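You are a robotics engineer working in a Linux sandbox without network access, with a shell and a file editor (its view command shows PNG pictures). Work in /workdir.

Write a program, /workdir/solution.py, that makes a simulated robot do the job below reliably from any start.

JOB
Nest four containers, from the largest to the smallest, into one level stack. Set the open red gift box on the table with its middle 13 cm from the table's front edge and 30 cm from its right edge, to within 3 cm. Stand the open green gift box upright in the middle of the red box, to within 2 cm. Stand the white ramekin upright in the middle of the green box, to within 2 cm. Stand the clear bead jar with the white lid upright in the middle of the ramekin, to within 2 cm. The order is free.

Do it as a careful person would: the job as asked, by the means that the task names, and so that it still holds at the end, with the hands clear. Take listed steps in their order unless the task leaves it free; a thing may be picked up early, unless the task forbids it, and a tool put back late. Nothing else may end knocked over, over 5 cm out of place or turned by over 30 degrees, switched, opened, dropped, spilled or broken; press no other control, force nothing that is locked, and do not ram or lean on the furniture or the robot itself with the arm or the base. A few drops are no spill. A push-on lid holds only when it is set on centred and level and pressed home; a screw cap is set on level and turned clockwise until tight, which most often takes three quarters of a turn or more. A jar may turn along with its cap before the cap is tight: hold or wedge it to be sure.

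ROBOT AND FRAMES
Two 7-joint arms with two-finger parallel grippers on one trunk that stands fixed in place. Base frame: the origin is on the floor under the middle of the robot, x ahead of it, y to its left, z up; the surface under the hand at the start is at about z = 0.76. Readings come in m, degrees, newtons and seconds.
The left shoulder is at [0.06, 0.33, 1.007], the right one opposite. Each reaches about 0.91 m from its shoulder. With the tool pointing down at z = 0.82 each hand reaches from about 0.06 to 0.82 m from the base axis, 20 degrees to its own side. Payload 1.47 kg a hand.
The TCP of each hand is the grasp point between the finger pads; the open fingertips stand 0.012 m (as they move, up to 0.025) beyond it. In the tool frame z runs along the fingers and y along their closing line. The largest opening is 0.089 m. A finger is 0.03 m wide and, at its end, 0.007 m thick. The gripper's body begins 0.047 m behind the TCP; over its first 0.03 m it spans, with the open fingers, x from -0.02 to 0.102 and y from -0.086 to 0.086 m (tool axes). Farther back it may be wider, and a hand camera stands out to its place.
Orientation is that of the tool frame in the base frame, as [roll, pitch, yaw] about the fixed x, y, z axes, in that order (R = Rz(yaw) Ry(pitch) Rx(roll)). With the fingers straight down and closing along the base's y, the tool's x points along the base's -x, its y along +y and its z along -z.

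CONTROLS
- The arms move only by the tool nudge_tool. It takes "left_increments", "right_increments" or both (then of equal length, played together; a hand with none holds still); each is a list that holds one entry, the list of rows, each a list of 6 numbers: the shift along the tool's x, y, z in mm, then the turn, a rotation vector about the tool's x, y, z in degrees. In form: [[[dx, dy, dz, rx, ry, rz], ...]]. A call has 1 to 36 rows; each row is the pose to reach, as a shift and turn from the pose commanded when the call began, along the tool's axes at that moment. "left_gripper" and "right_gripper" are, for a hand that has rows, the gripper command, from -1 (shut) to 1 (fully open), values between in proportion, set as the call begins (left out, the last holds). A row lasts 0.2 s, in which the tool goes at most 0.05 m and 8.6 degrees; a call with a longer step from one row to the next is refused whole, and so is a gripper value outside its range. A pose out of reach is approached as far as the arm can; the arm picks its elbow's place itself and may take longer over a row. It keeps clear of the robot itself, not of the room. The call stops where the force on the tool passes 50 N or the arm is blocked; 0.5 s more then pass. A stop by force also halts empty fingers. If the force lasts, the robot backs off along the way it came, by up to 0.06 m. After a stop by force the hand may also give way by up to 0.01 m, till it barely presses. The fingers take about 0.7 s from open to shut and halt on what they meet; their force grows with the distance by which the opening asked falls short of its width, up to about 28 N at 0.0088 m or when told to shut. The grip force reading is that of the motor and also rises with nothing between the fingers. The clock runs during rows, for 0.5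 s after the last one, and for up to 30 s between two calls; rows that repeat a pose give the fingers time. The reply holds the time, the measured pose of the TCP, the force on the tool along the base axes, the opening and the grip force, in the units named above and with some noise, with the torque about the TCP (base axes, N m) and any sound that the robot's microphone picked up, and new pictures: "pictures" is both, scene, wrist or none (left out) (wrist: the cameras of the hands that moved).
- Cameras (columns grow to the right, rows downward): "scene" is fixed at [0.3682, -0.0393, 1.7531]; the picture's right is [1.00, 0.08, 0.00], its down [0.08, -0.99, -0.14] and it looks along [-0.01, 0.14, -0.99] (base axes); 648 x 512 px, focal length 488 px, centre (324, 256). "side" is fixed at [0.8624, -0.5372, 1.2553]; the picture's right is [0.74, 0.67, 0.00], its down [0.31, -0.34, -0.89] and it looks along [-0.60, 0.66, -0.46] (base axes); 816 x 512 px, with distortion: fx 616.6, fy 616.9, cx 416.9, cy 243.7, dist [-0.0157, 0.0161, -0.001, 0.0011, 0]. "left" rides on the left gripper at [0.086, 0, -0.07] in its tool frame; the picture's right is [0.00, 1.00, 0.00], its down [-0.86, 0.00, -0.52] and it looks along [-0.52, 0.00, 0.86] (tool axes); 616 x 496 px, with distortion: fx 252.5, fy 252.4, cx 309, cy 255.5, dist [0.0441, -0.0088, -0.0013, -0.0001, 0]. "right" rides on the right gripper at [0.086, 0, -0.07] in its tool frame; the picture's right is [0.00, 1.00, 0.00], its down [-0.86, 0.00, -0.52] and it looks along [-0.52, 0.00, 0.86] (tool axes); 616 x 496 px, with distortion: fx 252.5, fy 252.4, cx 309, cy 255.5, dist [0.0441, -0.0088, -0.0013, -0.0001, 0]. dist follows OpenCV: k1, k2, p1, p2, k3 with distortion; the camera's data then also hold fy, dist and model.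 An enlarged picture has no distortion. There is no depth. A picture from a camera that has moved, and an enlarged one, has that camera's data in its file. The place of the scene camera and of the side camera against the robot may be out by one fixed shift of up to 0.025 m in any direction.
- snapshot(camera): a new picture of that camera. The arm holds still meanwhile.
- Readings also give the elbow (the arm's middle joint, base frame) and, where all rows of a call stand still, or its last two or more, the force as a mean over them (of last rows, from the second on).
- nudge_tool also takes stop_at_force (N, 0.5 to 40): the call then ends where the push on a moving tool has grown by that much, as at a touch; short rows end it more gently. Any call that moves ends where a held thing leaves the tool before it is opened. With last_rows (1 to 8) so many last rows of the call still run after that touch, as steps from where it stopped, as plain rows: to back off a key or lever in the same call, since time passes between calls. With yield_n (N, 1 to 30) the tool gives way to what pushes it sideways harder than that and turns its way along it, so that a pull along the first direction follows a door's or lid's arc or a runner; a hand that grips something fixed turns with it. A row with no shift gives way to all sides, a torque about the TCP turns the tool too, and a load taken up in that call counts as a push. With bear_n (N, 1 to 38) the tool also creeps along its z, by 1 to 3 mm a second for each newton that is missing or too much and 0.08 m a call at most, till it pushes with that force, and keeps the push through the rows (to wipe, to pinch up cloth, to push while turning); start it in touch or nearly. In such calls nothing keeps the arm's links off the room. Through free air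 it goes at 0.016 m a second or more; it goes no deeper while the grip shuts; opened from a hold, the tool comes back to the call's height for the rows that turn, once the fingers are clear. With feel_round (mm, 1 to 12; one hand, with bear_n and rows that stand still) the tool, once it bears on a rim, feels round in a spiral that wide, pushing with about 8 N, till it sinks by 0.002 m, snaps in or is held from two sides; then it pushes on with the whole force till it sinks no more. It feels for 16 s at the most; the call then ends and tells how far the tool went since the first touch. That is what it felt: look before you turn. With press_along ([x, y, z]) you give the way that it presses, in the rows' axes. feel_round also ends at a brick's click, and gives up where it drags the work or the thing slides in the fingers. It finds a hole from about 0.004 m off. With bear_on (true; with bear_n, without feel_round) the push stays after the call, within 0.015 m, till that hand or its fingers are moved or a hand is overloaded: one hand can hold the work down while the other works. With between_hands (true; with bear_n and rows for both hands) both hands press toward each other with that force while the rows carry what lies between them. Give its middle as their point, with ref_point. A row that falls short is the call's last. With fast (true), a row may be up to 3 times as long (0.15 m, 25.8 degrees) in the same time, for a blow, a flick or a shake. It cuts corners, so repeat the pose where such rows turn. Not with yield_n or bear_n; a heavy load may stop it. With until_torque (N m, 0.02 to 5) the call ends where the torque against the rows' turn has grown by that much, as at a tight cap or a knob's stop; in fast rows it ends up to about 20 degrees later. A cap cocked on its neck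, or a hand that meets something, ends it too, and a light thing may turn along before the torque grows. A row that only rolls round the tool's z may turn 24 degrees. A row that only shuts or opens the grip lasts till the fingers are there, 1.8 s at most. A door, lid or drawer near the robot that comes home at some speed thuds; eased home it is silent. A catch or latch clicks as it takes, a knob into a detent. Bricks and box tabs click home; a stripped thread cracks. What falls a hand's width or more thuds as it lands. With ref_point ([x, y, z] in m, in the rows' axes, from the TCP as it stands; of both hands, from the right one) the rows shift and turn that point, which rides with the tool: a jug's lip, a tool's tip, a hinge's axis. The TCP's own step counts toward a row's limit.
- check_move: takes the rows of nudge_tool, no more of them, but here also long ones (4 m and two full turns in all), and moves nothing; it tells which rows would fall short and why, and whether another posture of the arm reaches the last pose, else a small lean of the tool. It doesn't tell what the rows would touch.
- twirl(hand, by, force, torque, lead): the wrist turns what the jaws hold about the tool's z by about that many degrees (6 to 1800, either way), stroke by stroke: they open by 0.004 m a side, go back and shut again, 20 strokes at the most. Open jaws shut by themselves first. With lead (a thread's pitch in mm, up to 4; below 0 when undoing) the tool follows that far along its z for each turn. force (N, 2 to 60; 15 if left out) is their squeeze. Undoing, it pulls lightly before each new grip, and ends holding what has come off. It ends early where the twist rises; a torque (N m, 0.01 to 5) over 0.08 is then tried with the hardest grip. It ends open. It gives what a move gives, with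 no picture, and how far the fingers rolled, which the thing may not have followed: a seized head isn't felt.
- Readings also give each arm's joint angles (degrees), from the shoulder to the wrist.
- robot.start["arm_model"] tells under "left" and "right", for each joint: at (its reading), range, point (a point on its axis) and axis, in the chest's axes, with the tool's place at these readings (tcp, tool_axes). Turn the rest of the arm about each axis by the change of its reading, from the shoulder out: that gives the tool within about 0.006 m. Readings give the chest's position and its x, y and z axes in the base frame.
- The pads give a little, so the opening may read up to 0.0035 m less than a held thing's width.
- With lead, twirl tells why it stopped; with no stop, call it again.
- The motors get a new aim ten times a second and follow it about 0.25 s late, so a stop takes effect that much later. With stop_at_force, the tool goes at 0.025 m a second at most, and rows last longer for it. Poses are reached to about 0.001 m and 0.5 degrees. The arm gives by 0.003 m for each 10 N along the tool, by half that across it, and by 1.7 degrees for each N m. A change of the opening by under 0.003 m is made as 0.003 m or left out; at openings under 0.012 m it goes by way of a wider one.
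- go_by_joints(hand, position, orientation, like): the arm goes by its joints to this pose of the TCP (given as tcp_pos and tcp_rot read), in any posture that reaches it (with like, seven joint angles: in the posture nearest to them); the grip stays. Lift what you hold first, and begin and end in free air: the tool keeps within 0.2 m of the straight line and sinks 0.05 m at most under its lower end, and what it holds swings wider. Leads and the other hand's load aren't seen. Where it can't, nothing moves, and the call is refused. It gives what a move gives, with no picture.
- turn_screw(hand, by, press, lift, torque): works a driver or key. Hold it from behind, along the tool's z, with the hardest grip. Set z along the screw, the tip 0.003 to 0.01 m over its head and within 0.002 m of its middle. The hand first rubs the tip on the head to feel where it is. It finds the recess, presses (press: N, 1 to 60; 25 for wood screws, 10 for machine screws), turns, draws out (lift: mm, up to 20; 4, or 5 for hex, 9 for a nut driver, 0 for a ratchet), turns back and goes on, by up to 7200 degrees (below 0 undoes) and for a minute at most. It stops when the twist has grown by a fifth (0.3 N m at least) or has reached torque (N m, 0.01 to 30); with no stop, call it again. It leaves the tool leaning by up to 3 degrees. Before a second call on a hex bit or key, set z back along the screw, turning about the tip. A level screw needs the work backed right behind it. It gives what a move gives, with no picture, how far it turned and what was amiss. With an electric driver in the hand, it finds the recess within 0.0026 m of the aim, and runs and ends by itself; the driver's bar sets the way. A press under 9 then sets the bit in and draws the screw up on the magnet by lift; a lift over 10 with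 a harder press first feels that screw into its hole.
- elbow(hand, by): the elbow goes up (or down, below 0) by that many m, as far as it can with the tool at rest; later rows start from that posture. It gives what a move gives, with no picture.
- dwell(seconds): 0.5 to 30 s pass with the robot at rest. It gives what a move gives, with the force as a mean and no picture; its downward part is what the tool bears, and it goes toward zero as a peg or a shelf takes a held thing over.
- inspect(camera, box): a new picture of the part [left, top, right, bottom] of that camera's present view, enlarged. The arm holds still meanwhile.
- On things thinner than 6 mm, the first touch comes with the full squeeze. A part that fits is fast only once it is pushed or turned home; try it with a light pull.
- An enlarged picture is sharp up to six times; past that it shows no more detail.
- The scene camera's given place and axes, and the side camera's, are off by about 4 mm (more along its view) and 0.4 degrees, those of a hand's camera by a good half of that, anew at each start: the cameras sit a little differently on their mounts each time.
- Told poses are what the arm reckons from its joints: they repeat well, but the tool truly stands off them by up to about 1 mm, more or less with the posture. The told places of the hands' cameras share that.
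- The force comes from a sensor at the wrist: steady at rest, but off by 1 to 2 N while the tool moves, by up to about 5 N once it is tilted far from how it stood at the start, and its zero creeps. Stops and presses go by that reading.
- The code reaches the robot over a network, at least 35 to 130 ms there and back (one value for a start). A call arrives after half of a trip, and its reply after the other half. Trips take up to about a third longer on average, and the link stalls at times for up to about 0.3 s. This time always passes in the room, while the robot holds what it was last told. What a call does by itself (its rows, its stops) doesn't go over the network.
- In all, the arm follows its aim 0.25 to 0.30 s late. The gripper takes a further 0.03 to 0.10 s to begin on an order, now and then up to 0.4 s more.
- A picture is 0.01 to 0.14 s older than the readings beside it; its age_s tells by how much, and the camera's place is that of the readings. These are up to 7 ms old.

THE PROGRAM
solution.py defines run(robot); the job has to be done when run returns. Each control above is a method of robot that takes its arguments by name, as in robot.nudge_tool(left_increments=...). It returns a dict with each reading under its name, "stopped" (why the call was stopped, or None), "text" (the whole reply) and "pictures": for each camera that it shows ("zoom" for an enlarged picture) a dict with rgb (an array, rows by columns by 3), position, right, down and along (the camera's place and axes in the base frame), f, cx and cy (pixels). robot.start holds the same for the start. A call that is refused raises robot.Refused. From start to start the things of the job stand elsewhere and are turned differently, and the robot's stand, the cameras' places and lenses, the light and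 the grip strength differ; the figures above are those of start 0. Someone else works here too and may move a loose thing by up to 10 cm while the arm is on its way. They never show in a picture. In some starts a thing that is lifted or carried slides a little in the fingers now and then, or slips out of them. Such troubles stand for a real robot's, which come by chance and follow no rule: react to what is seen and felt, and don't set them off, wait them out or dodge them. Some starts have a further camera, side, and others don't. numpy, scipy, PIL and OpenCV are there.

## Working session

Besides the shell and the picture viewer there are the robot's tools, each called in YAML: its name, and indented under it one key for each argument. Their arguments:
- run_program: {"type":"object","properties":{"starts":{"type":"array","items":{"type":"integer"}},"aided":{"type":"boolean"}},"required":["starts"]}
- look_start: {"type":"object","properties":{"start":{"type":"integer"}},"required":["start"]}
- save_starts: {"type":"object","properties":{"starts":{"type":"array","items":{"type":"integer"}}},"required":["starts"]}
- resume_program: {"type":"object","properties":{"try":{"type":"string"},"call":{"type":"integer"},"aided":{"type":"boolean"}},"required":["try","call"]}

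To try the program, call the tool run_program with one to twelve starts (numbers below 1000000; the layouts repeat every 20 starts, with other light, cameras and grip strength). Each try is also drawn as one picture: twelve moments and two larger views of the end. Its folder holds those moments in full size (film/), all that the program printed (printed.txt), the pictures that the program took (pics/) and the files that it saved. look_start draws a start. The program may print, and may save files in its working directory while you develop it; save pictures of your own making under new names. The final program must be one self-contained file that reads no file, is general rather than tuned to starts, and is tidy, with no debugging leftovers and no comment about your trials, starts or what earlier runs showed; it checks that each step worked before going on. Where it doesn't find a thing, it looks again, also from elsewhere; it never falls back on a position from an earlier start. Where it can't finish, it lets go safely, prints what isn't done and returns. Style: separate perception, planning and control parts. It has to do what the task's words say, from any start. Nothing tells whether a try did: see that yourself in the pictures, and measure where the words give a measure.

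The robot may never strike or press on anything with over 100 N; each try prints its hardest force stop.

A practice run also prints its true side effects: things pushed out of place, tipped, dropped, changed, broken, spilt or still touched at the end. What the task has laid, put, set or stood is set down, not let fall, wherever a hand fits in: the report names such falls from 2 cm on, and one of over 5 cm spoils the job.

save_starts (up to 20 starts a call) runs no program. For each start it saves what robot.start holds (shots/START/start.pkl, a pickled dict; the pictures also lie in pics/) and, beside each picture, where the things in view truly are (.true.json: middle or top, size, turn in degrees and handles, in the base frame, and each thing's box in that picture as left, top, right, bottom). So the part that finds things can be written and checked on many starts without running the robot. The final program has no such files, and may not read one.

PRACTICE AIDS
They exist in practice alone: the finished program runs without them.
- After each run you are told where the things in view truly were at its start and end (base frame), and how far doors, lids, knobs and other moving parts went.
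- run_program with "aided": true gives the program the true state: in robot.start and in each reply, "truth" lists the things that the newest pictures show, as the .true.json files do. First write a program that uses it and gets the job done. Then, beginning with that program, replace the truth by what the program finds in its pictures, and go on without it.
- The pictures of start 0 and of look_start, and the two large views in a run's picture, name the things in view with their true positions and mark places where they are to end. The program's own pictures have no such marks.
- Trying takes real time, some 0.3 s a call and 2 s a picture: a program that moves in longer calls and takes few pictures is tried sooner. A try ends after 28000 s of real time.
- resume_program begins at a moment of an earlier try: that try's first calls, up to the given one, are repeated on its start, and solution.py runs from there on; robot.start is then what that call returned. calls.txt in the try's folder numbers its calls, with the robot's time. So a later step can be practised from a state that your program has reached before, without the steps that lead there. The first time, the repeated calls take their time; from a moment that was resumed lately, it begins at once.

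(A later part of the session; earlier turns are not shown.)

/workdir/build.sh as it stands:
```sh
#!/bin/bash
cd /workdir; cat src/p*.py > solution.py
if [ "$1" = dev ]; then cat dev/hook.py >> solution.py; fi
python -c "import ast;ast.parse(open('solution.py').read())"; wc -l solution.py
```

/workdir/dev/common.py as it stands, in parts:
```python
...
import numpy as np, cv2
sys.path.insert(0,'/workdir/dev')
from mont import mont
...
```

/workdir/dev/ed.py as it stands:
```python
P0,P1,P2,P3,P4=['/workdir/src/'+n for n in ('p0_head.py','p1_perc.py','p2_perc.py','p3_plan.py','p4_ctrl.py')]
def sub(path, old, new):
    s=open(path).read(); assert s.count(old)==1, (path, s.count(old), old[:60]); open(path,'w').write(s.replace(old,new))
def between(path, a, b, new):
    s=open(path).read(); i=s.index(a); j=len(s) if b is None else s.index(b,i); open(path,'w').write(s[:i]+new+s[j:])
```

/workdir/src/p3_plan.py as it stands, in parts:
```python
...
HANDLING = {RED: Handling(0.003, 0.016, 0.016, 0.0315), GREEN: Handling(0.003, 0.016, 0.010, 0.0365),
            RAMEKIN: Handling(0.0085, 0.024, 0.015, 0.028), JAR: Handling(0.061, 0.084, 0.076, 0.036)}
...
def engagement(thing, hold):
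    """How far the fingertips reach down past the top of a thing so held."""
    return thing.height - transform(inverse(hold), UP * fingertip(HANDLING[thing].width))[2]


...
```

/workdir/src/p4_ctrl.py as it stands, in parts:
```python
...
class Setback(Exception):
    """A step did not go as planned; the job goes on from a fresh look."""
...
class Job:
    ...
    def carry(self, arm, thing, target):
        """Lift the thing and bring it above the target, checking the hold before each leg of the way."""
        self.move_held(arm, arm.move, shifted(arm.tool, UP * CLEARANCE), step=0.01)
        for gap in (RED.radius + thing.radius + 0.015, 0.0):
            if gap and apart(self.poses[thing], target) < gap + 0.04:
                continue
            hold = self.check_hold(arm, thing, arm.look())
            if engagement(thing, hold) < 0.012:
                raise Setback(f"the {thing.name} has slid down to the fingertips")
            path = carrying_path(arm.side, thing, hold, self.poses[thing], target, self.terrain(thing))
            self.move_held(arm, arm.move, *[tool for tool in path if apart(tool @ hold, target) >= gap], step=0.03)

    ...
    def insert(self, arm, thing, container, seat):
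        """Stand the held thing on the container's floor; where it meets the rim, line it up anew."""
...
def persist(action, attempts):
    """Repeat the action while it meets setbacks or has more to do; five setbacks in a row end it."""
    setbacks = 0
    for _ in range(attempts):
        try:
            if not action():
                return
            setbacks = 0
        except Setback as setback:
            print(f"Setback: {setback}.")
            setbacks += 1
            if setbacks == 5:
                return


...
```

run_program:
  starts: [1010,1018,1016,1006,1002,1007,1000,1013,1014,1011]

```text
start 1010: the program ran to its end; ended at 196 s after 107 calls; force stops 0; side effects: none; picture: runs/021_start1010/film.png
truly, at the start (base frame, m): gift box middle [0.294, 0.158, 0.781], turned -63.0 degrees; table front strip top [0.335, 0.55, 0.76], turned -90.0 degrees; gift box middle [0.267, 0.366, 0.786], turned -90.0 degrees; gift box top [0.294, 0.158, 0.764], turned -63.0 degrees; ramekin middle [0.446, -0.235, 0.783], turned -115.0 degrees; green parcel top [0.267, 0.366, 0.764], turned -90.0 degrees; bead jar middle [0.55, 0.012, 0.8], turned 134.0 degrees; dish top [0.446, -0.235, 0.768], turned -115.0 degrees; embossing folder lid middle [0.589, -0.154, 0.798], turned to -0.0 degrees (shut 0.0, open 115.0); bead jar lid middle [0.55, 0.012, 0.838], turned 134.0 degrees; press bed middle [0.59, -0.155, 0.791], slid to 0.0 (shut 0.0, open 0.21); press crank middle [0.715, -0.253, 0.884], turned to 0.0 degrees (shut 0.0, open 360.0); steel tweezers middle [0.562, 0.232, 0.764], turned 177.0 degrees; tweezer leg middle [0.571, 0.237, 0.764], turned to -0.0 degrees (shut 0.0, open 5.0); green card offcut middle [0.61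, -0.295, 0.76], turned -19.0 degrees; gem picker pen middle [0.562, 0.29, 0.765], turned 83.0 degrees
truly, at the end (base frame, m): gift box middle [0.332, -0.05, 0.781], turned -90.0 degrees; table front strip top [0.335, 0.55, 0.76], turned -90.0 degrees; gift box middle [0.329, -0.051, 0.79], turned -90.0 degrees; gift box top [0.332, -0.05, 0.764], turned -90.0 degrees; ramekin middle [0.328, -0.048, 0.791], turned -101.0 degrees; green parcel top [0.329, -0.051, 0.768], turned -90.0 degrees; bead jar middle [0.327, -0.048, 0.816], turned 119.0 degrees; dish top [0.328, -0.048, 0.776], turned -101.0 degrees; gem picker pen middle [0.562, 0.29, 0.765], turned 83.0 degrees; cream card sheet middle [0.68, -0.55, 0.821], its own corners [[0.601, -0.449, 0.82], [0.611, -0.659, 0.82], [0.759, -0.651, 0.82], [0.748, -0.441, 0.82]], 100% lying open; craft mat middle [0.642, 0.55, 0.761], turned -90.0 degrees; craft glue bottle middle [0.671, 0.547, 0.774], turned -57.0 degrees; red gift tag middle [0.667, 0.465, 0.762], turned -88.0 degrees; gold glitter word middle [0.665, 0.465, 0.763], turned -88.0 degrees; green card offcut middle [0.61, -0.295, 0.76], turned -19.0 degrees; vellum backing middle [0.663, 0.466, 0.762], turned -88.0 degrees
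truly, parts that move: embossing folder lid turns from 0 (shut) to 115 (open) degrees: -0 at the start, -0 to -0 on the way, -0 at the end; press bed slides from 0 (shut) to 210 (open) mm: 0 at the start, 0 to 0 on the way, 0 at the end; press crank turns from 0 (shut) to 360 (open) degrees: 0 at the start, 0 to 0 on the way, 0 at the end; tweezer leg turns from 0 (shut) to 5 (open) degrees: -0 at the start, -0 to -0 on the way, -0 at the end; gold gem box lid turns from 0 (shut) to 150 (open) degrees: -0 at the start, -0 to -0 on the way, -0 at the end; press roller turns from 0 (shut) to 360 (open) degrees: 0 at the start, 0 to 0 on the way, 0 at the end; star punch lever turns from 0 (shut) to 21 (open) degrees: -0 at the start, -0 to -0 on the way, -0 at the end; hole punch lever turns from 0 (shut) to 21 (open) degrees: -0 at the start, -0 to -0 on the way, -0 at the end
Setback: the red box is no longer where it was.
All four containers are nested in their place.
time 196 cpu 18

start 1018: the program ran to its end; ended at 169 s after 95 calls; force stops 0; side effects: none; picture: runs/021_start1018/film.png
truly, at the start (base frame, m): gift box middle [0.368, 0.07, 0.781], turned -100.0 degrees; table front strip top [0.385, 0.45, 0.76], turned -90.0 degrees; gift box middle [0.411, 0.241, 0.786], turned -90.0 degrees; gift box top [0.368, 0.07, 0.764], turned -100.0 degrees; ramekin middle [0.426, -0.306, 0.783], turned -27.0 degrees; green parcel top [0.411, 0.241, 0.764], turned -90.0 degrees; bead jar middle [0.53, -0.04, 0.8], turned 129.0 degrees; dish top [0.426, -0.306, 0.768], turned -27.0 degrees; bead jar lid middle [0.53, -0.04, 0.838], turned 129.0 degrees; embossing folder lid middle [0.639, -0.254, 0.798], turned to -0.0 degrees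 (shut 0.0, open 115.0); press bed middle [0.64, -0.255, 0.791], slid to 0.0 (shut 0.0, open 0.21); steel tweezers middle [0.612, 0.132, 0.764], turned 177.0 degrees; gem picker pen middle [0.612, 0.19, 0.765], turned 83.0 degrees; tweezer leg middle [0.621, 0.137, 0.764], turned to -0.0 degrees (shut 0.0, open 5.0); green card offcut middle [0.66, -0.395, 0.76], turned -19.0 degrees; press crank middle [0.765, -0.353, 0.884], turned to 0.0 degrees (shut 0.0, open 360.0)
truly, at the end (base frame, m): gift box middle [0.379, -0.148, 0.781], turned -90.0 degrees; table front strip top [0.385, 0.45, 0.76], turned -90.0 degrees; gift box middle [0.375, -0.149, 0.79], turned -90.0 degrees; gift box top [0.379, -0.148, 0.764], turned -90.0 degrees; ramekin middle [0.375, -0.151, 0.791], turned 1.0 degrees; green parcel top [0.375, -0.149, 0.768], turned -90.0 degrees; bead jar middle [0.375, -0.152, 0.816], turned 129.0 degrees; dish top [0.375, -0.151, 0.776], turned 1.0 degrees; bead jar lid middle [0.375, -0.152, 0.854], turned 129.0 degrees; green card offcut middle [0.66, -0.395, 0.76], turned -19.0 degrees
truly, parts that move: embossing folder lid turns from 0 (shut) to 115 (open) degrees: -0 at the start, -0 to -0 on the way, -0 at the end; press bed slides from 0 (shut) to 210 (open) mm: 0 at the start, 0 to 0 on the way, 0 at the end; tweezer leg turns from 0 (shut) to 5 (open) degrees: -0 at the start, -0 to -0 on the way, -0 at the end; press crank turns from 0 (shut) to 360 (open) degrees: 0 at the start, 0 to 0 on the way, 0 at the end; gold gem box lid turns from 0 (shut) to 150 (open) degrees: -0 at the start, -0 to -0 on the way, -0 at the end; press roller turns from 0 (shut) to 360 (open) degrees: 0 at the start, 0 to 0 on the way, 0 at the end; star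 punch lever turns from 0 (shut) to 21 (open) degrees: -0 at the start, -0 to -0 on the way, -0 at the end
All four containers are nested in their place.
time 170 cpu 26

start 1016: the program ran to its end; ended at 177 s after 100 calls; force stops 0; side effects: none; picture: runs/021_start1016/film.png
truly, at the start (base frame, m): gift box middle [0.38, 0.12, 0.781], turned -90.0 degrees; table front strip top [0.385, 0.5, 0.76], turned -90.0 degrees; gift box middle [0.419, 0.291, 0.786], turned -90.0 degrees; gift box top [0.38, 0.12, 0.764], turned -90.0 degrees; ramekin middle [0.324, -0.248, 0.783], turned -148.0 degrees; green parcel top [0.419, 0.291, 0.764], turned -90.0 degrees; bead jar middle [0.657, 0.047, 0.8], turned -117.0 degrees; dish top [0.324, -0.248, 0.768], turned -148.0 degrees; embossing folder lid middle [0.639, -0.204, 0.798], turned to -0.0 degrees (shut 0.0, open 115.0); press bed middle [0.64, -0.205, 0.791], slid to 0.0 (shut 0.0, open 0.21); gem picker pen middle [0.612, 0.24, 0.765], turned 83.0 degrees; steel tweezers middle [0.612, 0.182, 0.764], turned 177.0 degrees; tweezer leg middle [0.621, 0.187, 0.764], turned to -0.0 degrees (shut 0.0, open 5.0); bead jar lid middle [0.657, 0.047, 0.838], turned -117.0 degrees; press crank middle [0.765, -0.303, 0.884], turned to 0.0 degrees (shut 0.0, open 360.0); green card offcut middle [0.66, -0.345, 0.76], turned -19.0 degrees
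truly, at the end (base frame, m): gift box middle [0.382, -0.097, 0.781], turned -89.0 degrees; table front strip top [0.385, 0.5, 0.76], turned -90.0 degrees; gift box middle [0.378, -0.097, 0.79], turned -89.0 degrees; gift box top [0.382, -0.097, 0.764], turned -89.0 degrees; ramekin middle [0.379, -0.101, 0.791], turned -101.0 degrees; green parcel top [0.378, -0.097, 0.768], turned -89.0 degrees; bead jar middle [0.378, -0.1, 0.816], turned -131.0 degrees; dish top [0.379, -0.101, 0.776], turned -101.0 degrees; bead jar lid middle [0.378, -0.1, 0.854], turned -131.0 degrees
truly, parts that move: embossing folder lid turns from 0 (shut) to 115 (open) degrees: -0 at the start, -0 to -0 on the way, -0 at the end; press bed slides from 0 (shut) to 210 (open) mm: 0 at the start, 0 to 0 on the way, 0 at the end; tweezer leg turns from 0 (shut) to 5 (open) degrees: -0 at the start, -0 to -0 on the way, -0 at the end; press crank turns from 0 (shut) to 360 (open) degrees: 0 at the start, 0 to 0 on the way, 0 at the end; gold gem box lid turns from 0 (shut) to 150 (open) degrees: -0 at the start, -0 to -0 on the way, -0 at the end; press roller turns from 0 (shut) to 360 (open) degrees: 0 at the start, 0 to 0 on the way, 0 at the end; hole punch lever turns from 0 (shut) to 21 (open) degrees: -0 at the start, -0 to -0 on the way, -0 at the end
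All four containers are nested in their place.
time 177 cpu 18

start 1006: the program ran to its end; ended at 197 s after 110 calls; force stops 0; side effects: none; picture: runs/021_start1006/film.png
truly, at the start (base frame, m): gift box middle [0.33, 0.12, 0.781], turned -90.0 degrees; table front strip top [0.335, 0.5, 0.76], turned -90.0 degrees; gift box middle [0.319, 0.315, 0.786], turned -90.0 degrees; gift box top [0.33, 0.12, 0.764], turned -90.0 degrees; ramekin middle [0.281, -0.236, 0.783], turned -165.0 degrees; green parcel top [0.319, 0.315, 0.764], turned -90.0 degrees; bead jar middle [0.631, 0.003, 0.8], turned -142.0 degrees; dish top [0.281, -0.236, 0.768], turned -165.0 degrees; steel tweezers middle [0.562, 0.182, 0.764], turned 177.0 degrees; tweezer leg middle [0.571, 0.187, 0.764], turned to -0.0 degrees (shut 0.0, open 5.0); bead jar lid middle [0.631, 0.003, 0.838], turned -142.0 degrees; gem picker pen middle [0.562, 0.24, 0.765], turned 83.0 degrees; embossing folder lid middle [0.589, -0.204, 0.798], turned to -0.0 degrees (shut 0.0, open 115.0); press bed middle [0.59, -0.205, 0.791], slid to 0.0 (shut 0.0, open 0.21); gold gem box lid middle [0.673, 0.125, 0.776], turned to -0.0 degrees (shut 0.0, open 150.0); gold gem box middle [0.675, 0.125, 0.768], turned -104.0 degrees
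truly, at the end (base frame, m): gift box middle [0.332, -0.101, 0.781], turned -90.0 degrees; table front strip top [0.335, 0.5, 0.76], turned -90.0 degrees; gift box middle [0.328, -0.1, 0.79], turned -90.0 degrees; gift box top [0.332, -0.101, 0.764], turned -90.0 degrees; ramekin middle [0.327, -0.104, 0.791], turned -165.0 degrees; green parcel top [0.328, -0.1, 0.768], turned -90.0 degrees; bead jar middle [0.327, -0.104, 0.816], turned -141.0 degrees; dish top [0.327, -0.104, 0.776], turned -165.0 degrees; craft mat middle [0.642, 0.5, 0.761], turned -90.0 degrees; green card offcut middle [0.61, -0.345, 0.76], turned -19.0 degrees; bead jar lid middle [0.327, -0.104, 0.854], turned -141.0 degrees; craft glue bottle middle [0.671, 0.497, 0.774], turned -57.0 degrees; cream card sheet middle [0.68, -0.6, 0.821], its own corners [[0.601, -0.499, 0.82], [0.611, -0.709, 0.82], [0.759, -0.701, 0.82], [0.748, -0.491, 0.82]], 100% lying open; rainbow gift tag middle [0.656, 0.542, 0.763], turned -83.0 degrees; gem picker pen middle [0.562, 0.24, 0.765], turned 83.0 degrees; red gift tag middle [0.667, 0.415, 0.762], turned -88.0 degrees
truly, parts that move: tweezer leg turns from 0 (shut) to 5 (open) degrees: -0 at the start, -0 to -0 on the way, -0 at the end; embossing folder lid turns from 0 (shut) to 115 (open) degrees: -0 at the start, -0 to -0 on the way, -0 at the end; press bed slides from 0 (shut) to 210 (open) mm: 0 at the start, 0 to 0 on the way, 0 at the end; gold gem box lid turns from 0 (shut) to 150 (open) degrees: -0 at the start, -0 to -0 on the way, -0 at the end; silver gem box lid turns from 0 (shut) to 150 (open) degrees: -0 at the start, -0 to -0 on the way, -0 at the end; press crank turns from 0 (shut) to 360 (open) degrees: 0 at the start,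 0 to 0 on the way, 0 at the end; press roller turns from 0 (shut) to 360 (open) degrees: 0 at the start, 0 to 0 on the way, 0 at the end; hole punch lever turns from 0 (shut) to 21 (open) degrees: -0 at the start, -0 to -0 on the way, -0 at the end
Setback: the ramekin is no longer where it was.
All four containers are nested in their place.
time 197 cpu 19

start 1002: the program ran to its end; ended at 216 s after 114 calls; force stops 0; side effects: none; picture: runs/021_start1002/film.png
truly, at the start (base frame, m): gift box middle [0.353, 0.131, 0.781], turned -89.0 degrees; table front strip top [0.385, 0.5, 0.76], turned -90.0 degrees; gift box middle [0.331, 0.286, 0.786], turned -90.0 degrees; gift box top [0.353, 0.131, 0.764], turned -89.0 degrees; ramekin middle [0.406, -0.246, 0.783], turned -170.0 degrees; green parcel top [0.331, 0.286, 0.764], turned -90.0 degrees; bead jar middle [0.623, 0.105, 0.8], turned -54.0 degrees; dish top [0.406, -0.246, 0.768], turned -170.0 degrees; bead jar lid middle [0.623, 0.105, 0.838], turned -54.0 degrees; embossing folder lid middle [0.639, -0.204, 0.798], turned to -0.0 degrees (shut 0.0, open 115.0); press bed middle [0.64, -0.205, 0.791], slid to 0.0 (shut 0.0, open 0.21); steel tweezers middle [0.612, 0.182, 0.764], turned 177.0 degrees; tweezer leg middle [0.621, 0.187, 0.764], turned to -0.0 degrees (shut 0.0, open 5.0); gem picker pen middle [0.612, 0.24, 0.765], turned 83.0 degrees; gold gem box lid middle [0.723, 0.125, 0.776], turned to -0.0 degrees (shut 0.0, open 150.0); gold gem box middle [0.725, 0.125, 0.768], turned -104.0 degrees
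truly, at the end (base frame, m): gift box middle [0.38, -0.101, 0.781], turned -90.0 degrees; table front strip top [0.385, 0.5, 0.76], turned -90.0 degrees; gift box middle [0.376, -0.101, 0.79], turned -90.0 degrees; gift box top [0.38, -0.101, 0.764], turned -90.0 degrees; ramekin middle [0.375, -0.098, 0.791], turned -155.0 degrees; green parcel top [0.376, -0.101, 0.768], turned -90.0 degrees; bead jar middle [0.374, -0.097, 0.816], turned -69.0 degrees; dish top [0.375, -0.098, 0.776], turned -155.0 degrees; bead jar lid middle [0.374, -0.097, 0.854], turned -69.0 degrees
truly, parts that move: embossing folder lid turns from 0 (shut) to 115 (open) degrees: -0 at the start, -0 to -0 on the way, -0 at the end; press bed slides from 0 (shut) to 210 (open) mm: 0 at the start, 0 to 0 on the way, 0 at the end; tweezer leg turns from 0 (shut) to 5 (open) degrees: -0 at the start, -0 to -0 on the way, -0 at the end; gold gem box lid turns from 0 (shut) to 150 (open) degrees: -0 at the start, -0 to -0 on the way, -0 at the end; silver gem box lid turns from 0 (shut) to 150 (open) degrees: -0 at the start, -0 to -0 on the way, -0 at the end; press roller turns from 0 (shut) to 360 (open) degrees: 0 at the start, 0 to 0 on the way, 0 at the end; press crank turns from 0 (shut) to 360 (open) degrees: 0 at the start, 0 to 0 on the way, 0 at the end; hole punch lever turns from 0 (shut) to 21 (open) degrees: -0 at the start, -0 to -0 on the way, -0 at the end
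Setback: the red box has slid down to the fingertips.
All four containers are nested in their place.
time 216 cpu 29

start 1007: the program ran to its end; ended at 176 s after 100 calls; force stops 0; side effects: none; picture: runs/021_start1007/film.png
truly, at the start (base frame, m): gift box middle [0.371, 0.063, 0.781], turned -178.0 degrees; table front strip top [0.385, 0.45, 0.76], turned -90.0 degrees; gift box middle [0.419, 0.238, 0.786], turned -90.0 degrees; gift box top [0.371, 0.063, 0.764], turned -178.0 degrees; ramekin middle [0.461, -0.339, 0.783], turned 169.0 degrees; green parcel top [0.419, 0.238, 0.764], turned -90.0 degrees; bead jar middle [0.523, 0.047, 0.8], turned 47.0 degrees; dish top [0.461, -0.339, 0.768], turned 169.0 degrees; bead jar lid middle [0.523, 0.047, 0.838], turned 47.0 degrees; embossing folder lid middle [0.639, -0.254, 0.798], turned to -0.0 degrees (shut 0.0, open 115.0); press bed middle [0.64, -0.255, 0.791], slid to 0.0 (shut 0.0, open 0.21); press crank middle [0.765, -0.353, 0.884], turned to 0.0 degrees (shut 0.0, open 360.0); green card offcut middle [0.66, -0.395, 0.76], turned -19.0 degrees; steel tweezers middle [0.612, 0.132, 0.764], turned 177.0 degrees; tweezer leg middle [0.621, 0.137, 0.764], turned to -0.0 degrees (shut 0.0, open 5.0); gem picker pen middle [0.612, 0.19, 0.765], turned 83.0 degrees
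truly, at the end (base frame, m): gift box middle [0.38, -0.15, 0.781], turned 180.0 degrees; table front strip top [0.385, 0.45, 0.76], turned -90.0 degrees; gift box middle [0.385, -0.15, 0.79], turned -90.0 degrees; gift box top [0.38, -0.15, 0.764], turned 180.0 degrees; ramekin middle [0.384, -0.153, 0.791], turned -176.0 degrees; green parcel top [0.385, -0.15, 0.768], turned -90.0 degrees; bead jar middle [0.384, -0.153, 0.816], turned 32.0 degrees; dish top [0.384, -0.153, 0.776], turned -176.0 degrees; bead jar lid middle [0.384, -0.153, 0.854], turned 32.0 degrees; green card offcut middle [0.66, -0.395, 0.76], turned -19.0 degrees
truly, parts that move: embossing folder lid turns from 0 (shut) to 115 (open) degrees: -0 at the start, -0 to -0 on the way, -0 at the end; press bed slides from 0 (shut) to 210 (open) mm: 0 at the start, 0 to 0 on the way, 0 at the end; press crank turns from 0 (shut) to 360 (open) degrees: 0 at the start, 0 to 0 on the way, 0 at the end; tweezer leg turns from 0 (shut) to 5 (open) degrees: -0 at the start, -0 to -0 on the way, -0 at the end; gold gem box lid turns from 0 (shut) to 150 (open) degrees: -0 at the start, -0 to -0 on the way, -0 at the end; press roller turns from 0 (shut) to 360 (open) degrees: 0 at the start, 0 to 0 on the way, 0 at the end; star punch lever turns from 0 (shut) to 21 (open) degrees: -0 at the start, -0 to -0 on the way, -0 at the end
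All four containers are nested in their place.
time 176 cpu 19

start 1000: the program ran to its end; ended at 165 s after 93 calls; force stops 0; side effects: none; picture: runs/021_start1000/film.png
truly, at the start (base frame, m): gift box middle [0.38, 0.17, 0.781], turned -90.0 degrees; table front strip top [0.385, 0.55, 0.76], turned -90.0 degrees; gift box middle [0.367, 0.355, 0.786], turned -90.0 degrees; gift box top [0.38, 0.17, 0.764], turned -90.0 degrees; ramekin middle [0.444, -0.203, 0.783], turned -36.0 degrees; green parcel top [0.367, 0.355, 0.764], turned -90.0 degrees; bead jar middle [0.665, -0.022, 0.8], turned 143.0 degrees; dish top [0.444, -0.203, 0.768], turned -36.0 degrees; embossing folder lid middle [0.639, -0.154, 0.798], turned to -0.0 degrees (shut 0.0, open 115.0); press bed middle [0.64, -0.155, 0.791], slid to 0.0 (shut 0.0, open 0.21); bead jar lid middle [0.665, -0.022, 0.838], turned 143.0 degrees; press crank middle [0.765, -0.253, 0.884], turned to 0.0 degrees (shut 0.0, open 360.0); green card offcut middle [0.66, -0.295, 0.76], turned -19.0 degrees; steel tweezers middle [0.612, 0.232, 0.764], turned 177.0 degrees; press roller middle [0.765, -0.155, 0.817], turned to 0.0 degrees (shut 0.0, open 360.0); tweezer leg middle [0.621, 0.237, 0.764], turned to -0.0 degrees (shut 0.0, open 5.0)
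truly, at the end (base frame, m): gift box middle [0.379, -0.049, 0.781], turned -90.0 degrees; table front strip top [0.385, 0.55, 0.76], turned -90.0 degrees; gift box middle [0.376, -0.049, 0.79], turned -90.0 degrees; gift box top [0.379, -0.049, 0.764], turned -90.0 degrees; ramekin middle [0.375, -0.046, 0.791], turned -21.0 degrees; green parcel top [0.376, -0.049, 0.768], turned -90.0 degrees; bead jar middle [0.375, -0.045, 0.816], turned 159.0 degrees; dish top [0.375, -0.046, 0.776], turned -21.0 degrees; gem picker pen middle [0.612, 0.29, 0.765], turned 83.0 degrees
truly, parts that move: embossing folder lid turns from 0 (shut) to 115 (open) degrees: -0 at the start, -0 to -0 on the way, -0 at the end; press bed slides from 0 (shut) to 210 (open) mm: 0 at the start, 0 to 0 on the way, 0 at the end; press crank turns from 0 (shut) to 360 (open) degrees: 0 at the start, 0 to 0 on the way, 0 at the end; press roller turns from 0 (shut) to 360 (open) degrees: 0 at the start, 0 to 0 on the way, 0 at the end; tweezer leg turns from 0 (shut) to 5 (open) degrees: -0 at the start, -0 to -0 on the way, -0 at the end; gold gem box lid turns from 0 (shut) to 150 (open) degrees: -0 at the start, -0 to -0 on the way, -0 at the end; silver gem box lid turns from 0 (shut) to 150 (open) degrees: -0 at the start, -0 to -0 on the way, -0 at the end; star punch lever turns from 0 (shut) to 21 (open) degrees: -0 at the start, -0 to -0 on the way, -0 at the end
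All four containers are nested in their place.
time 165 cpu 16

start 1013: the program ran to its end; ended at 184 s after 98 calls; force stops 0; side effects: none; picture: runs/021_start1013/film.png
truly, at the start (base frame, m): gift box middle [0.33, 0.12, 0.781], turned -90.0 degrees; table front strip top [0.335, 0.5, 0.76], turned -90.0 degrees; gift box middle [0.336, 0.321, 0.786], turned -90.0 degrees; gift box top [0.33, 0.12, 0.764], turned -90.0 degrees; ramekin middle [0.28, -0.251, 0.783], turned -145.0 degrees; green parcel top [0.336, 0.321, 0.764], turned -90.0 degrees; bead jar middle [0.634, 0.049, 0.8], turned -123.0 degrees; dish top [0.28, -0.251, 0.768], turned -145.0 degrees; bead jar lid middle [0.634, 0.049, 0.838], turned -123.0 degrees; steel tweezers middle [0.562, 0.182, 0.764], turned 177.0 degrees; tweezer leg middle [0.571, 0.187, 0.764], turned to -0.0 degrees (shut 0.0, open 5.0); gem picker pen middle [0.562, 0.24, 0.765], turned 83.0 degrees; embossing folder lid middle [0.589, -0.204, 0.798], turned to -0.0 degrees (shut 0.0, open 115.0); press bed middle [0.59, -0.205, 0.791], slid to 0.0 (shut 0.0, open 0.21); gold gem box lid middle [0.673, 0.125, 0.776], turned to -0.0 degrees (shut 0.0, open 150.0); press crank middle [0.715, -0.303, 0.884], turned to 0.0 degrees (shut 0.0, open 360.0)
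truly, at the end (base frame, m): gift box middle [0.329, -0.098, 0.781], turned -90.0 degrees; table front strip top [0.335, 0.5, 0.76], turned -90.0 degrees; gift box middle [0.326, -0.098, 0.79], turned -90.0 degrees; gift box top [0.329, -0.098, 0.764], turned -90.0 degrees; ramekin middle [0.326, -0.101, 0.791], turned -100.0 degrees; green parcel top [0.326, -0.098, 0.768], turned -90.0 degrees; bead jar middle [0.325, -0.1, 0.816], turned -137.0 degrees; dish top [0.326, -0.101, 0.776], turned -100.0 degrees; craft mat middle [0.642, 0.5, 0.761], turned -90.0 degrees; green card offcut middle [0.61, -0.345, 0.76], turned -19.0 degrees; craft glue bottle middle [0.671, 0.497, 0.774], turned -57.0 degrees; bead jar lid middle [0.325, -0.1, 0.854], turned -137.0 degrees; cream card sheet middle [0.68, -0.6, 0.821], its own corners [[0.601, -0.499, 0.82], [0.611, -0.709, 0.82], [0.759, -0.701, 0.82], [0.748, -0.491, 0.82]], 100% lying open; rainbow gift tag middle [0.656, 0.542, 0.763], turned -83.0 degrees; gem picker pen middle [0.562, 0.24, 0.765], turned 83.0 degrees; red gift tag middle [0.667, 0.415, 0.762], turned -88.0 degrees
truly, parts that move: tweezer leg turns from 0 (shut) to 5 (open) degrees: -0 at the start, -0 to -0 on the way, -0 at the end; embossing folder lid turns from 0 (shut) to 115 (open) degrees: -0 at the start, -0 to -0 on the way, -0 at the end; press bed slides from 0 (shut) to 210 (open) mm: 0 at the start, 0 to 0 on the way, 0 at the end; gold gem box lid turns from 0 (shut) to 150 (open) degrees: -0 at the start, -0 to -0 on the way, -0 at the end; press crank turns from 0 (shut) to 360 (open) degrees: 0 at the start, 0 to 0 on the way, 0 at the end; press roller turns from 0 (shut) to 360 (open) degrees: 0 at the start, 0 to 0 on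 the way, 0 at the end; hole punch lever turns from 0 (shut) to 21 (open) degrees: -0 at the start, -0 to -0 on the way, -0 at the end; star punch lever turns from 0 (shut) to 21 (open) degrees: -0 at the start, -0 to -0 on the way, -0 at the end
All four containers are nested in their place.
time 184 cpu 18

start 1014: the program ran to its end; ended at 203 s after 114 calls; force stops 0; side effects: none; picture: runs/021_start1014/film.png
truly, at the start (base frame, m): gift box middle [0.406, 0.178, 0.781], turned 27.0 degrees; table front strip top [0.435, 0.55, 0.76], turned -90.0 degrees; gift box middle [0.397, 0.38, 0.786], turned -90.0 degrees; gift box top [0.406, 0.178, 0.764], turned 27.0 degrees; ramekin middle [0.482, -0.236, 0.783], turned 77.0 degrees; green parcel top [0.397, 0.38, 0.764], turned -90.0 degrees; bead jar middle [0.721, -0.013, 0.8], turned 138.0 degrees; dish top [0.482, -0.236, 0.768], turned 77.0 degrees; embossing folder lid middle [0.689, -0.154, 0.798], turned to -0.0 degrees (shut 0.0, open 115.0); press bed middle [0.69, -0.155, 0.791], slid to 0.0 (shut 0.0, open 0.21); bead jar lid middle [0.721, -0.013, 0.838], turned 138.0 degrees; steel tweezers middle [0.662, 0.232, 0.764], turned 177.0 degrees; tweezer leg middle [0.671, 0.237, 0.764], turned to -0.0 degrees (shut 0.0, open 5.0); gem picker pen middle [0.662, 0.29, 0.765], turned 83.0 degrees; green card offcut middle [0.71, -0.295, 0.76], turned -19.0 degrees; press crank middle [0.815, -0.253, 0.884], turned to 0.0 degrees (shut 0.0, open 360.0)
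truly, at the end (base frame, m): gift box middle [0.429, -0.049, 0.781], turned 0.0 degrees; table front strip top [0.435, 0.55, 0.76], turned -90.0 degrees; gift box middle [0.426, -0.049, 0.79], turned -91.0 degrees; gift box top [0.429, -0.049, 0.764], turned 0.0 degrees; ramekin middle [0.425, -0.051, 0.791], turned 91.0 degrees; green parcel top [0.426, -0.049, 0.768], turned -91.0 degrees; bead jar middle [0.424, -0.051, 0.816], turned 153.0 degrees; dish top [0.425, -0.051, 0.776], turned 91.0 degrees
truly, parts that move: embossing folder lid turns from 0 (shut) to 115 (open) degrees: -0 at the start, -0 to -0 on the way, -0 at the end; press bed slides from 0 (shut) to 210 (open) mm: 0 at the start, 0 to 0 on the way, 0 at the end; tweezer leg turns from 0 (shut) to 5 (open) degrees: -0 at the start, -0 to -0 on the way, -0 at the end; press crank turns from 0 (shut) to 360 (open) degrees: 0 at the start, 0 to 0 on the way, 0 at the end; gold gem box lid turns from 0 (shut) to 150 (open) degrees: -0 at the start, -0 to -0 on the way, -0 at the end; press roller turns from 0 (shut) to 360 (open) degrees: 0 at the start, 0 to 0 on the way, 0 at the end; star punch lever turns from 0 (shut) to 21 (open) degrees: -0 at the start, -0 to -0 on the way, -0 at the end; hole punch lever turns from 0 (shut) to 21 (open) degrees: -0 at the start, -0 to -0 on the way, -0 at the end
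Setback: the green box has slipped out of the fingers.
All four containers are nested in their place.
time 203 cpu 26

start 1011: the program ran to its end; ended at 171 s after 97 calls; force stops 0; side effects: none; picture: runs/021_start1011/film.png
truly, at the start (base frame, m): gift box middle [0.394, 0.175, 0.781], turned 26.0 degrees; table front strip top [0.385, 0.55, 0.76], turned -90.0 degrees; gift box middle [0.401, 0.349, 0.786], turned -90.0 degrees; gift box top [0.394, 0.175, 0.764], turned 26.0 degrees; ramekin middle [0.431, -0.251, 0.783], turned 10.0 degrees; green parcel top [0.401, 0.349, 0.764], turned -90.0 degrees; bead jar middle [0.55, 0.022, 0.8], turned -127.0 degrees; dish top [0.431, -0.251, 0.768], turned 10.0 degrees; bead jar lid middle [0.55, 0.022, 0.838], turned -127.0 degrees; steel tweezers middle [0.612, 0.232, 0.764], turned 177.0 degrees; tweezer leg middle [0.621, 0.237, 0.764], turned to -0.0 degrees (shut 0.0, open 5.0); gem picker pen middle [0.612, 0.29, 0.765], turned 83.0 degrees; embossing folder lid middle [0.639, -0.154, 0.798], turned to -0.0 degrees (shut 0.0, open 115.0); press bed middle [0.64, -0.155, 0.791], slid to 0.0 (shut 0.0, open 0.21); gold gem box lid middle [0.723, 0.175, 0.776], turned to -0.0 degrees (shut 0.0, open 150.0); gold gem box middle [0.725, 0.175, 0.768], turned -104.0 degrees
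truly, at the end (base frame, m): gift box middle [0.38, -0.05, 0.781], turned 0.0 degrees; table front strip top [0.385, 0.55, 0.76], turned -90.0 degrees; gift box middle [0.376, -0.05, 0.79], turned -90.0 degrees; gift box top [0.38, -0.05, 0.764], turned 0.0 degrees; ramekin middle [0.376, -0.054, 0.791], turned 24.0 degrees; green parcel top [0.376, -0.05, 0.768], turned -90.0 degrees; bead jar middle [0.375, -0.054, 0.816], turned -112.0 degrees; dish top [0.376, -0.054, 0.776], turned 24.0 degrees; gem picker pen middle [0.612, 0.29, 0.765], turned 83.0 degrees
truly, parts that move: tweezer leg turns from 0 (shut) to 5 (open) degrees: -0 at the start, -0 to -0 on the way, -0 at the end; embossing folder lid turns from 0 (shut) to 115 (open) degrees: -0 at the start, -0 to -0 on the way, -0 at the end; press bed slides from 0 (shut) to 210 (open) mm: 0 at the start, 0 to 0 on the way, 0 at the end; gold gem box lid turns from 0 (shut) to 150 (open) degrees: -0 at the start, -0 to -0 on the way, -0 at the end; press roller turns from 0 (shut) to 360 (open) degrees: 0 at the start, 0 to 0 on the way, 0 at the end; press crank turns from 0 (shut) to 360 (open) degrees: 0 at the start, 0 to 0 on the way, 0 at the end; star punch lever turns from 0 (shut) to 21 (open) degrees: -0 at the start, -0 to -0 on the way, -0 at the end
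All four containers are nested in their place.
time 171 cpu 18
```

```bash
cd /workdir && python dev/summ.py 021; echo; grep -v '^      fit' runs/021_start1014/debug.txt | cut -c1-150 | grep -B9 -A12 'SETBACK'; echo; grep -v '^      fit' runs/021_start1002/debug.txt | cut -c1-150 | grep -B4 -A4 'SETBACK'; grep -h 'PLAN red' runs/021*/debug.txt | sed 's/.*goal//' | uniq
```

```text
021_start1000 stops 4  | red:35 gre:39/38/38 ram:44/44 bea:67/67/67 | bead r c0.26 h-15 l12
021_start1002 stops 5 s:bea0.78 | red:54/36 gre:39/39/38 ram:44/44 bea:68/68/67 | the red box has slid down to the fingertips; bead l c0.26 h15 l0
021_start1006 stops 4 t:red0.71 | red:34 gre:38/38/38 ram:43/43/43 bea:66/66/66 | the ramekin is no longer where it was; ramekin l c2.05 h-0 l3; bead l c0.47 h0 l12
021_start1007 stops 4  | red:33 gre:39/39/40 ram:44/44/44 bea:65/68/68 | bead l c0.30 h0 l0
021_start1010 stops 4  | red:34 gre:39/40/43 ram:43/45/45 bea:68/68/68 | the red box is no longer where it was; green l c2.03 h90 l0; bead l c0.27 h0 l0
021_start1011 stops 4 t:red0.79 | red:34 gre:42/41/41 ram:44/44/45 bea:67/68/68 | bead l c0.19 h0 l0
021_start1013 stops 4  | red:34 gre:39/39/39 ram:44/44 bea:69/68/68 | bead l c0.33 h0 l0
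021_start1014 stops 5  | red:34 gre:59/39/39/39 ram:44/48 bea:62/62/62 | the green box has slipped out of the fingers; bead r c0.42 h-15 l24
021_start1016 stops 4  | red:34 gre:38/38/38 ram:43/43 bea:66/66/66/66 | bead l c0.41 h-0 l12
021_start1018 stops 4  | red:37 gre:40/44/44 ram:43/44 bea:67/67/66 | bead r c0.02 h0 l0

   track green box: [0.397, 0.3806, 0.7605] yaw 89.7 tilt 0.1 
t67 left n13 g -> [0.3485, 0.3804, 0.8001] [-179.8, 0.0, -90.0] w0.0164 F[0.0, -0.3, 0.4] j8 
picture 36 {'camera': 'left'}
   track green box: [0.3968, 0.3806, 0.7606] yaw 89.7 tilt 0.0 
t68 left n4 g-1.0 -> [0.3484, 0.3804, 0.8001] [-179.9, 0.0, -90.5] w0.0028 F[-0.1, -0.4, 0.3] j8 
t70 left n3 g -> [0.3481, 0.3806, 0.8201] [-179.8, 0.0, -90.5] w0.0028 F[0.1, -0.4, 0.4] j7 
picture 39 {'camera': 'left'}
   held_pose green box: [0.3967, 0.3804, 0.7615] yaw 89.7 tilt 0.5  hold [ -0.2 -48.4  58.8]
t78 left n18 g -> [0.3379, 0.3144, 0.8387] [-180.0, 0.1, -90.5] w0.0 F[-0.4, -0.1, 0.5] j13 stopped in row 6 (left hand): the held thing left the tool
SETBACK the green box has slipped out of the fingers
t80 left n4 g-0.64 -> [0.338, 0.3143, 0.8388] [-180.0, 0.1, -90.5] w0.016 F[-0.4, -0.4, 0.0] j13 
t82 left n7 g -> [0.3377, 0.3142, 0.98] [-180.0, 0.1, -90.5] w0.016 F[0.1, -0.1, 0.3] j13 
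t85 left n14 g1.0 -> [0.4063, 0.3144, 0.9798] [179.7, -0.1, -179.9] w0.0888 F[-0.2, -0.1, 0.3] j35 
picture 44 {'camera': 'left'}
   seek green box: [0.3913, 0.3633, 0.7601] yaw 90.1 tilt 0.0 
t88 left n6 g1.0 -> [0.3376, 0.48, 1.0495] [-179.8, 0.2, -151.6] w0.0888 F[-0.3, -0.7, 0.3] j18 
t92 right n13 g1.0 -> [0.4492, -0.0475, 0.9799] [180.0, 0.0, -180.0] w0.0888 F[0.0, -0.2, 0.1] j42 
picture 47 {'camera': 'right'}
   seek red box: [0.4288, -0.0485, 0.7599] yaw -0.2 tilt 0.0 
t95 right n13 g1.0 -> [0.3378, -0.4801, 1.0501] [179.9, -0.1, 151.9] w0.0888 F[0.3, 0.1, 0.3] j16 
t96 left n5 g1.0 -> [0.4109, 0.3641, 0.9802] [-179.6, -0.1, -174.7] w0.0888 F[-0.2, -0.8, 0.6] j33 
picture 50 {'camera': 'left'}

t42 left n4 g-1.0 -> [0.4208, 0.1325, 0.7943] [179.8, 0.3, -88.6] w0.0029 F[-0.7, 0.5, 0.9] j39 
t43 left n3 g -> [0.4216, 0.1322, 0.8148] [179.8, 0.2, -88.6] w0.0029 F[-0.9, 0.3, 2.6] j39 
picture 21 {'camera': 'left'}
   held_pose red box: [0.352, 0.1297, 0.7612] yaw 1.4 tilt 0.2  hold [ 0.9 69.4 53.8]
SETBACK the red box has slid down to the fingertips
t50 left n4 g -> [0.4212, 0.1324, 0.8147] [179.8, 0.2, -88.6] w0.0029 F[-0.2, 0.7, 0.6] j39 stopped in row 2 (left hand): the force on the tool change
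t51 left n4 g-0.64 -> [0.4213, 0.1323, 0.8147] [179.8, 0.2, -88.6] w0.016 F[-0.1, 0.1, -0.2] j39 
t53 left n7 g -> [0.4209, 0.1324, 0.98] [179.8, 0.1, -88.6] w0.016 F[-0.1, 0.0, -0.2] j38 
t57 left n15 g1.0 -> [0.372, 0.1294, 0.9796] [179.8, -0.1, 179.7] w0.0888 F[-0.1, 0.0, 0.1] j48 
 [0.3806, -0.0495, 0.76] yaw -0.0 tilt 0.0
 [0.3798, -0.1003, 0.76] yaw 0.1 tilt 0.0
 [0.3309, -0.1003, 0.76] yaw -0.1 tilt 0.0
 [0.3801, -0.1506, 0.76] yaw -0.1 tilt 0.0
 [0.331, -0.0506, 0.76] yaw -0.1 tilt 0.0
 [0.38, -0.05, 0.76] yaw 0.0 tilt 0.0
 [0.3292, -0.0973, 0.76] yaw 0.0 tilt 0.0
 [0.4305, -0.0488, 0.76] yaw -0.2 tilt 0.0
 [0.3812, -0.0982, 0.76] yaw 0.1 tilt 0.0
 [0.381, -0.1486, 0.76] yaw 0.2 tilt 0.0
```

```bash
cd /workdir && python dev/summ.py 005 006 007 009 015 017 019 020 021 | python -c "
import sys,re
n=0
for l in sys.stdin:
    a,h,e=l.split('|'); n+=1
    big=False
    for k,v in re.findall(r'(\w+):([\d/]+)',h):
        v=[int(x) for x in v.split('/')]; ref={'red':34,'gre':39,'ram':44,'bea':68}[k]
        big|=max(v)>ref+3
    if big or 'slip' in e: print(a.split()[0],h,'|','; '.join(x for x in e.strip().split('; ') if x.startswith(('the','it')))[:150])
print(n)"
```

```text
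006_start0  red:34/50 gre:38/38/38 ram:44/44 bea:66/65/66  | 
006_start1  red:34/35/33/51 gre:40/40/40 ram:44/45/46 bea:68/68/68  | the red box is no longer where it was
006_start7  red:34/36/51 gre:38/59/59 ram:44/44/44/49 bea:66/68/69  | 
006_start9  red:33/55 gre:39/39/39 ram:44/44/44 bea:68/68/68  | the red box is no longer where it was
007_start12  red:35 gre:39/39/40 ram:43/49 bea:68/68/68  | the green box is no longer where it was
007_start13  red:34 gre:39/39/40/44 ram:44/43 bea:68/68/68  | the green box is not in the fingers; the green box is no longer where it was; the green box is no longer where it was
007_start18  red:34 gre:38/39/26/53/52/43/49/49 ram:43/44 bea:68/68  | 
009_start20  red:34 gre:39/59/59 ram:43/50 bea:66/66/66  | the green box is no longer where it was
009_start30  red:34 gre:40/40/50 ram:43/43/44 bea:68/67/67  | the green box is no longer where it was
015_start237  red:33 gre:39/39/39/32  | the green box has slipped out of the fingers; the green box has gone askew in the fingers; the red box is nowhere to be seen; the red box is nowhere t
017_start237  red:35 gre:38/38/44/43 ram:44/47 bea:68/68/68  | 
019_start301  red:54/33 gre:39/57/58 ram:43/44/44 bea:68/68/68  | the red box has slid down to the fingertips
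019_start303  red:34 gre:40/39/44 ram:43/44 bea:67/68/67  | 
020_start312  red:33 gre:39/60/60 ram:44/44 bea:68/69/68  | 
020_start317  red:48 gre:39/39/39 ram:44/43 bea:67/67/68  | 
021_start1002  red:54/36 gre:39/39/38 ram:44/44 bea:68/68/67  | the red box has slid down to the fingertips
021_start1010  red:34 gre:39/40/43 ram:43/45/45 bea:68/68/68  | the red box is no longer where it was
021_start1014  red:34 gre:59/39/39/39 ram:44/48 bea:62/62/62  | the green box has slipped out of the fingers
021_start1018  red:37 gre:40/44/44 ram:43/44 bea:67/67/66  | 
80
```

```bash
cd /workdir/dev && cat > /tmp/e.py <<'EOF'
import sys; sys.path.insert(0,'/workdir/dev')
from ed import *
sub(P4,'''            if engagement(thing, hold) < 0.012:
                raise Setback(f"the {thing.name} has slid down to the fingertips")
''','''            if engagement(thing, hold) < 0.55 * HANDLING[thing].depth:
                raise Setback(f"the {thing.name} has slid far down the fingers")
''')
sub(P4,"five setbacks in a row end it","six setbacks in a row end it")
sub(P4,"if setbacks == 5:","if setbacks == 6:")
EOF
python /tmp/e.py; cd ..; ./build.sh dev
```

```text
1519 solution.py
```

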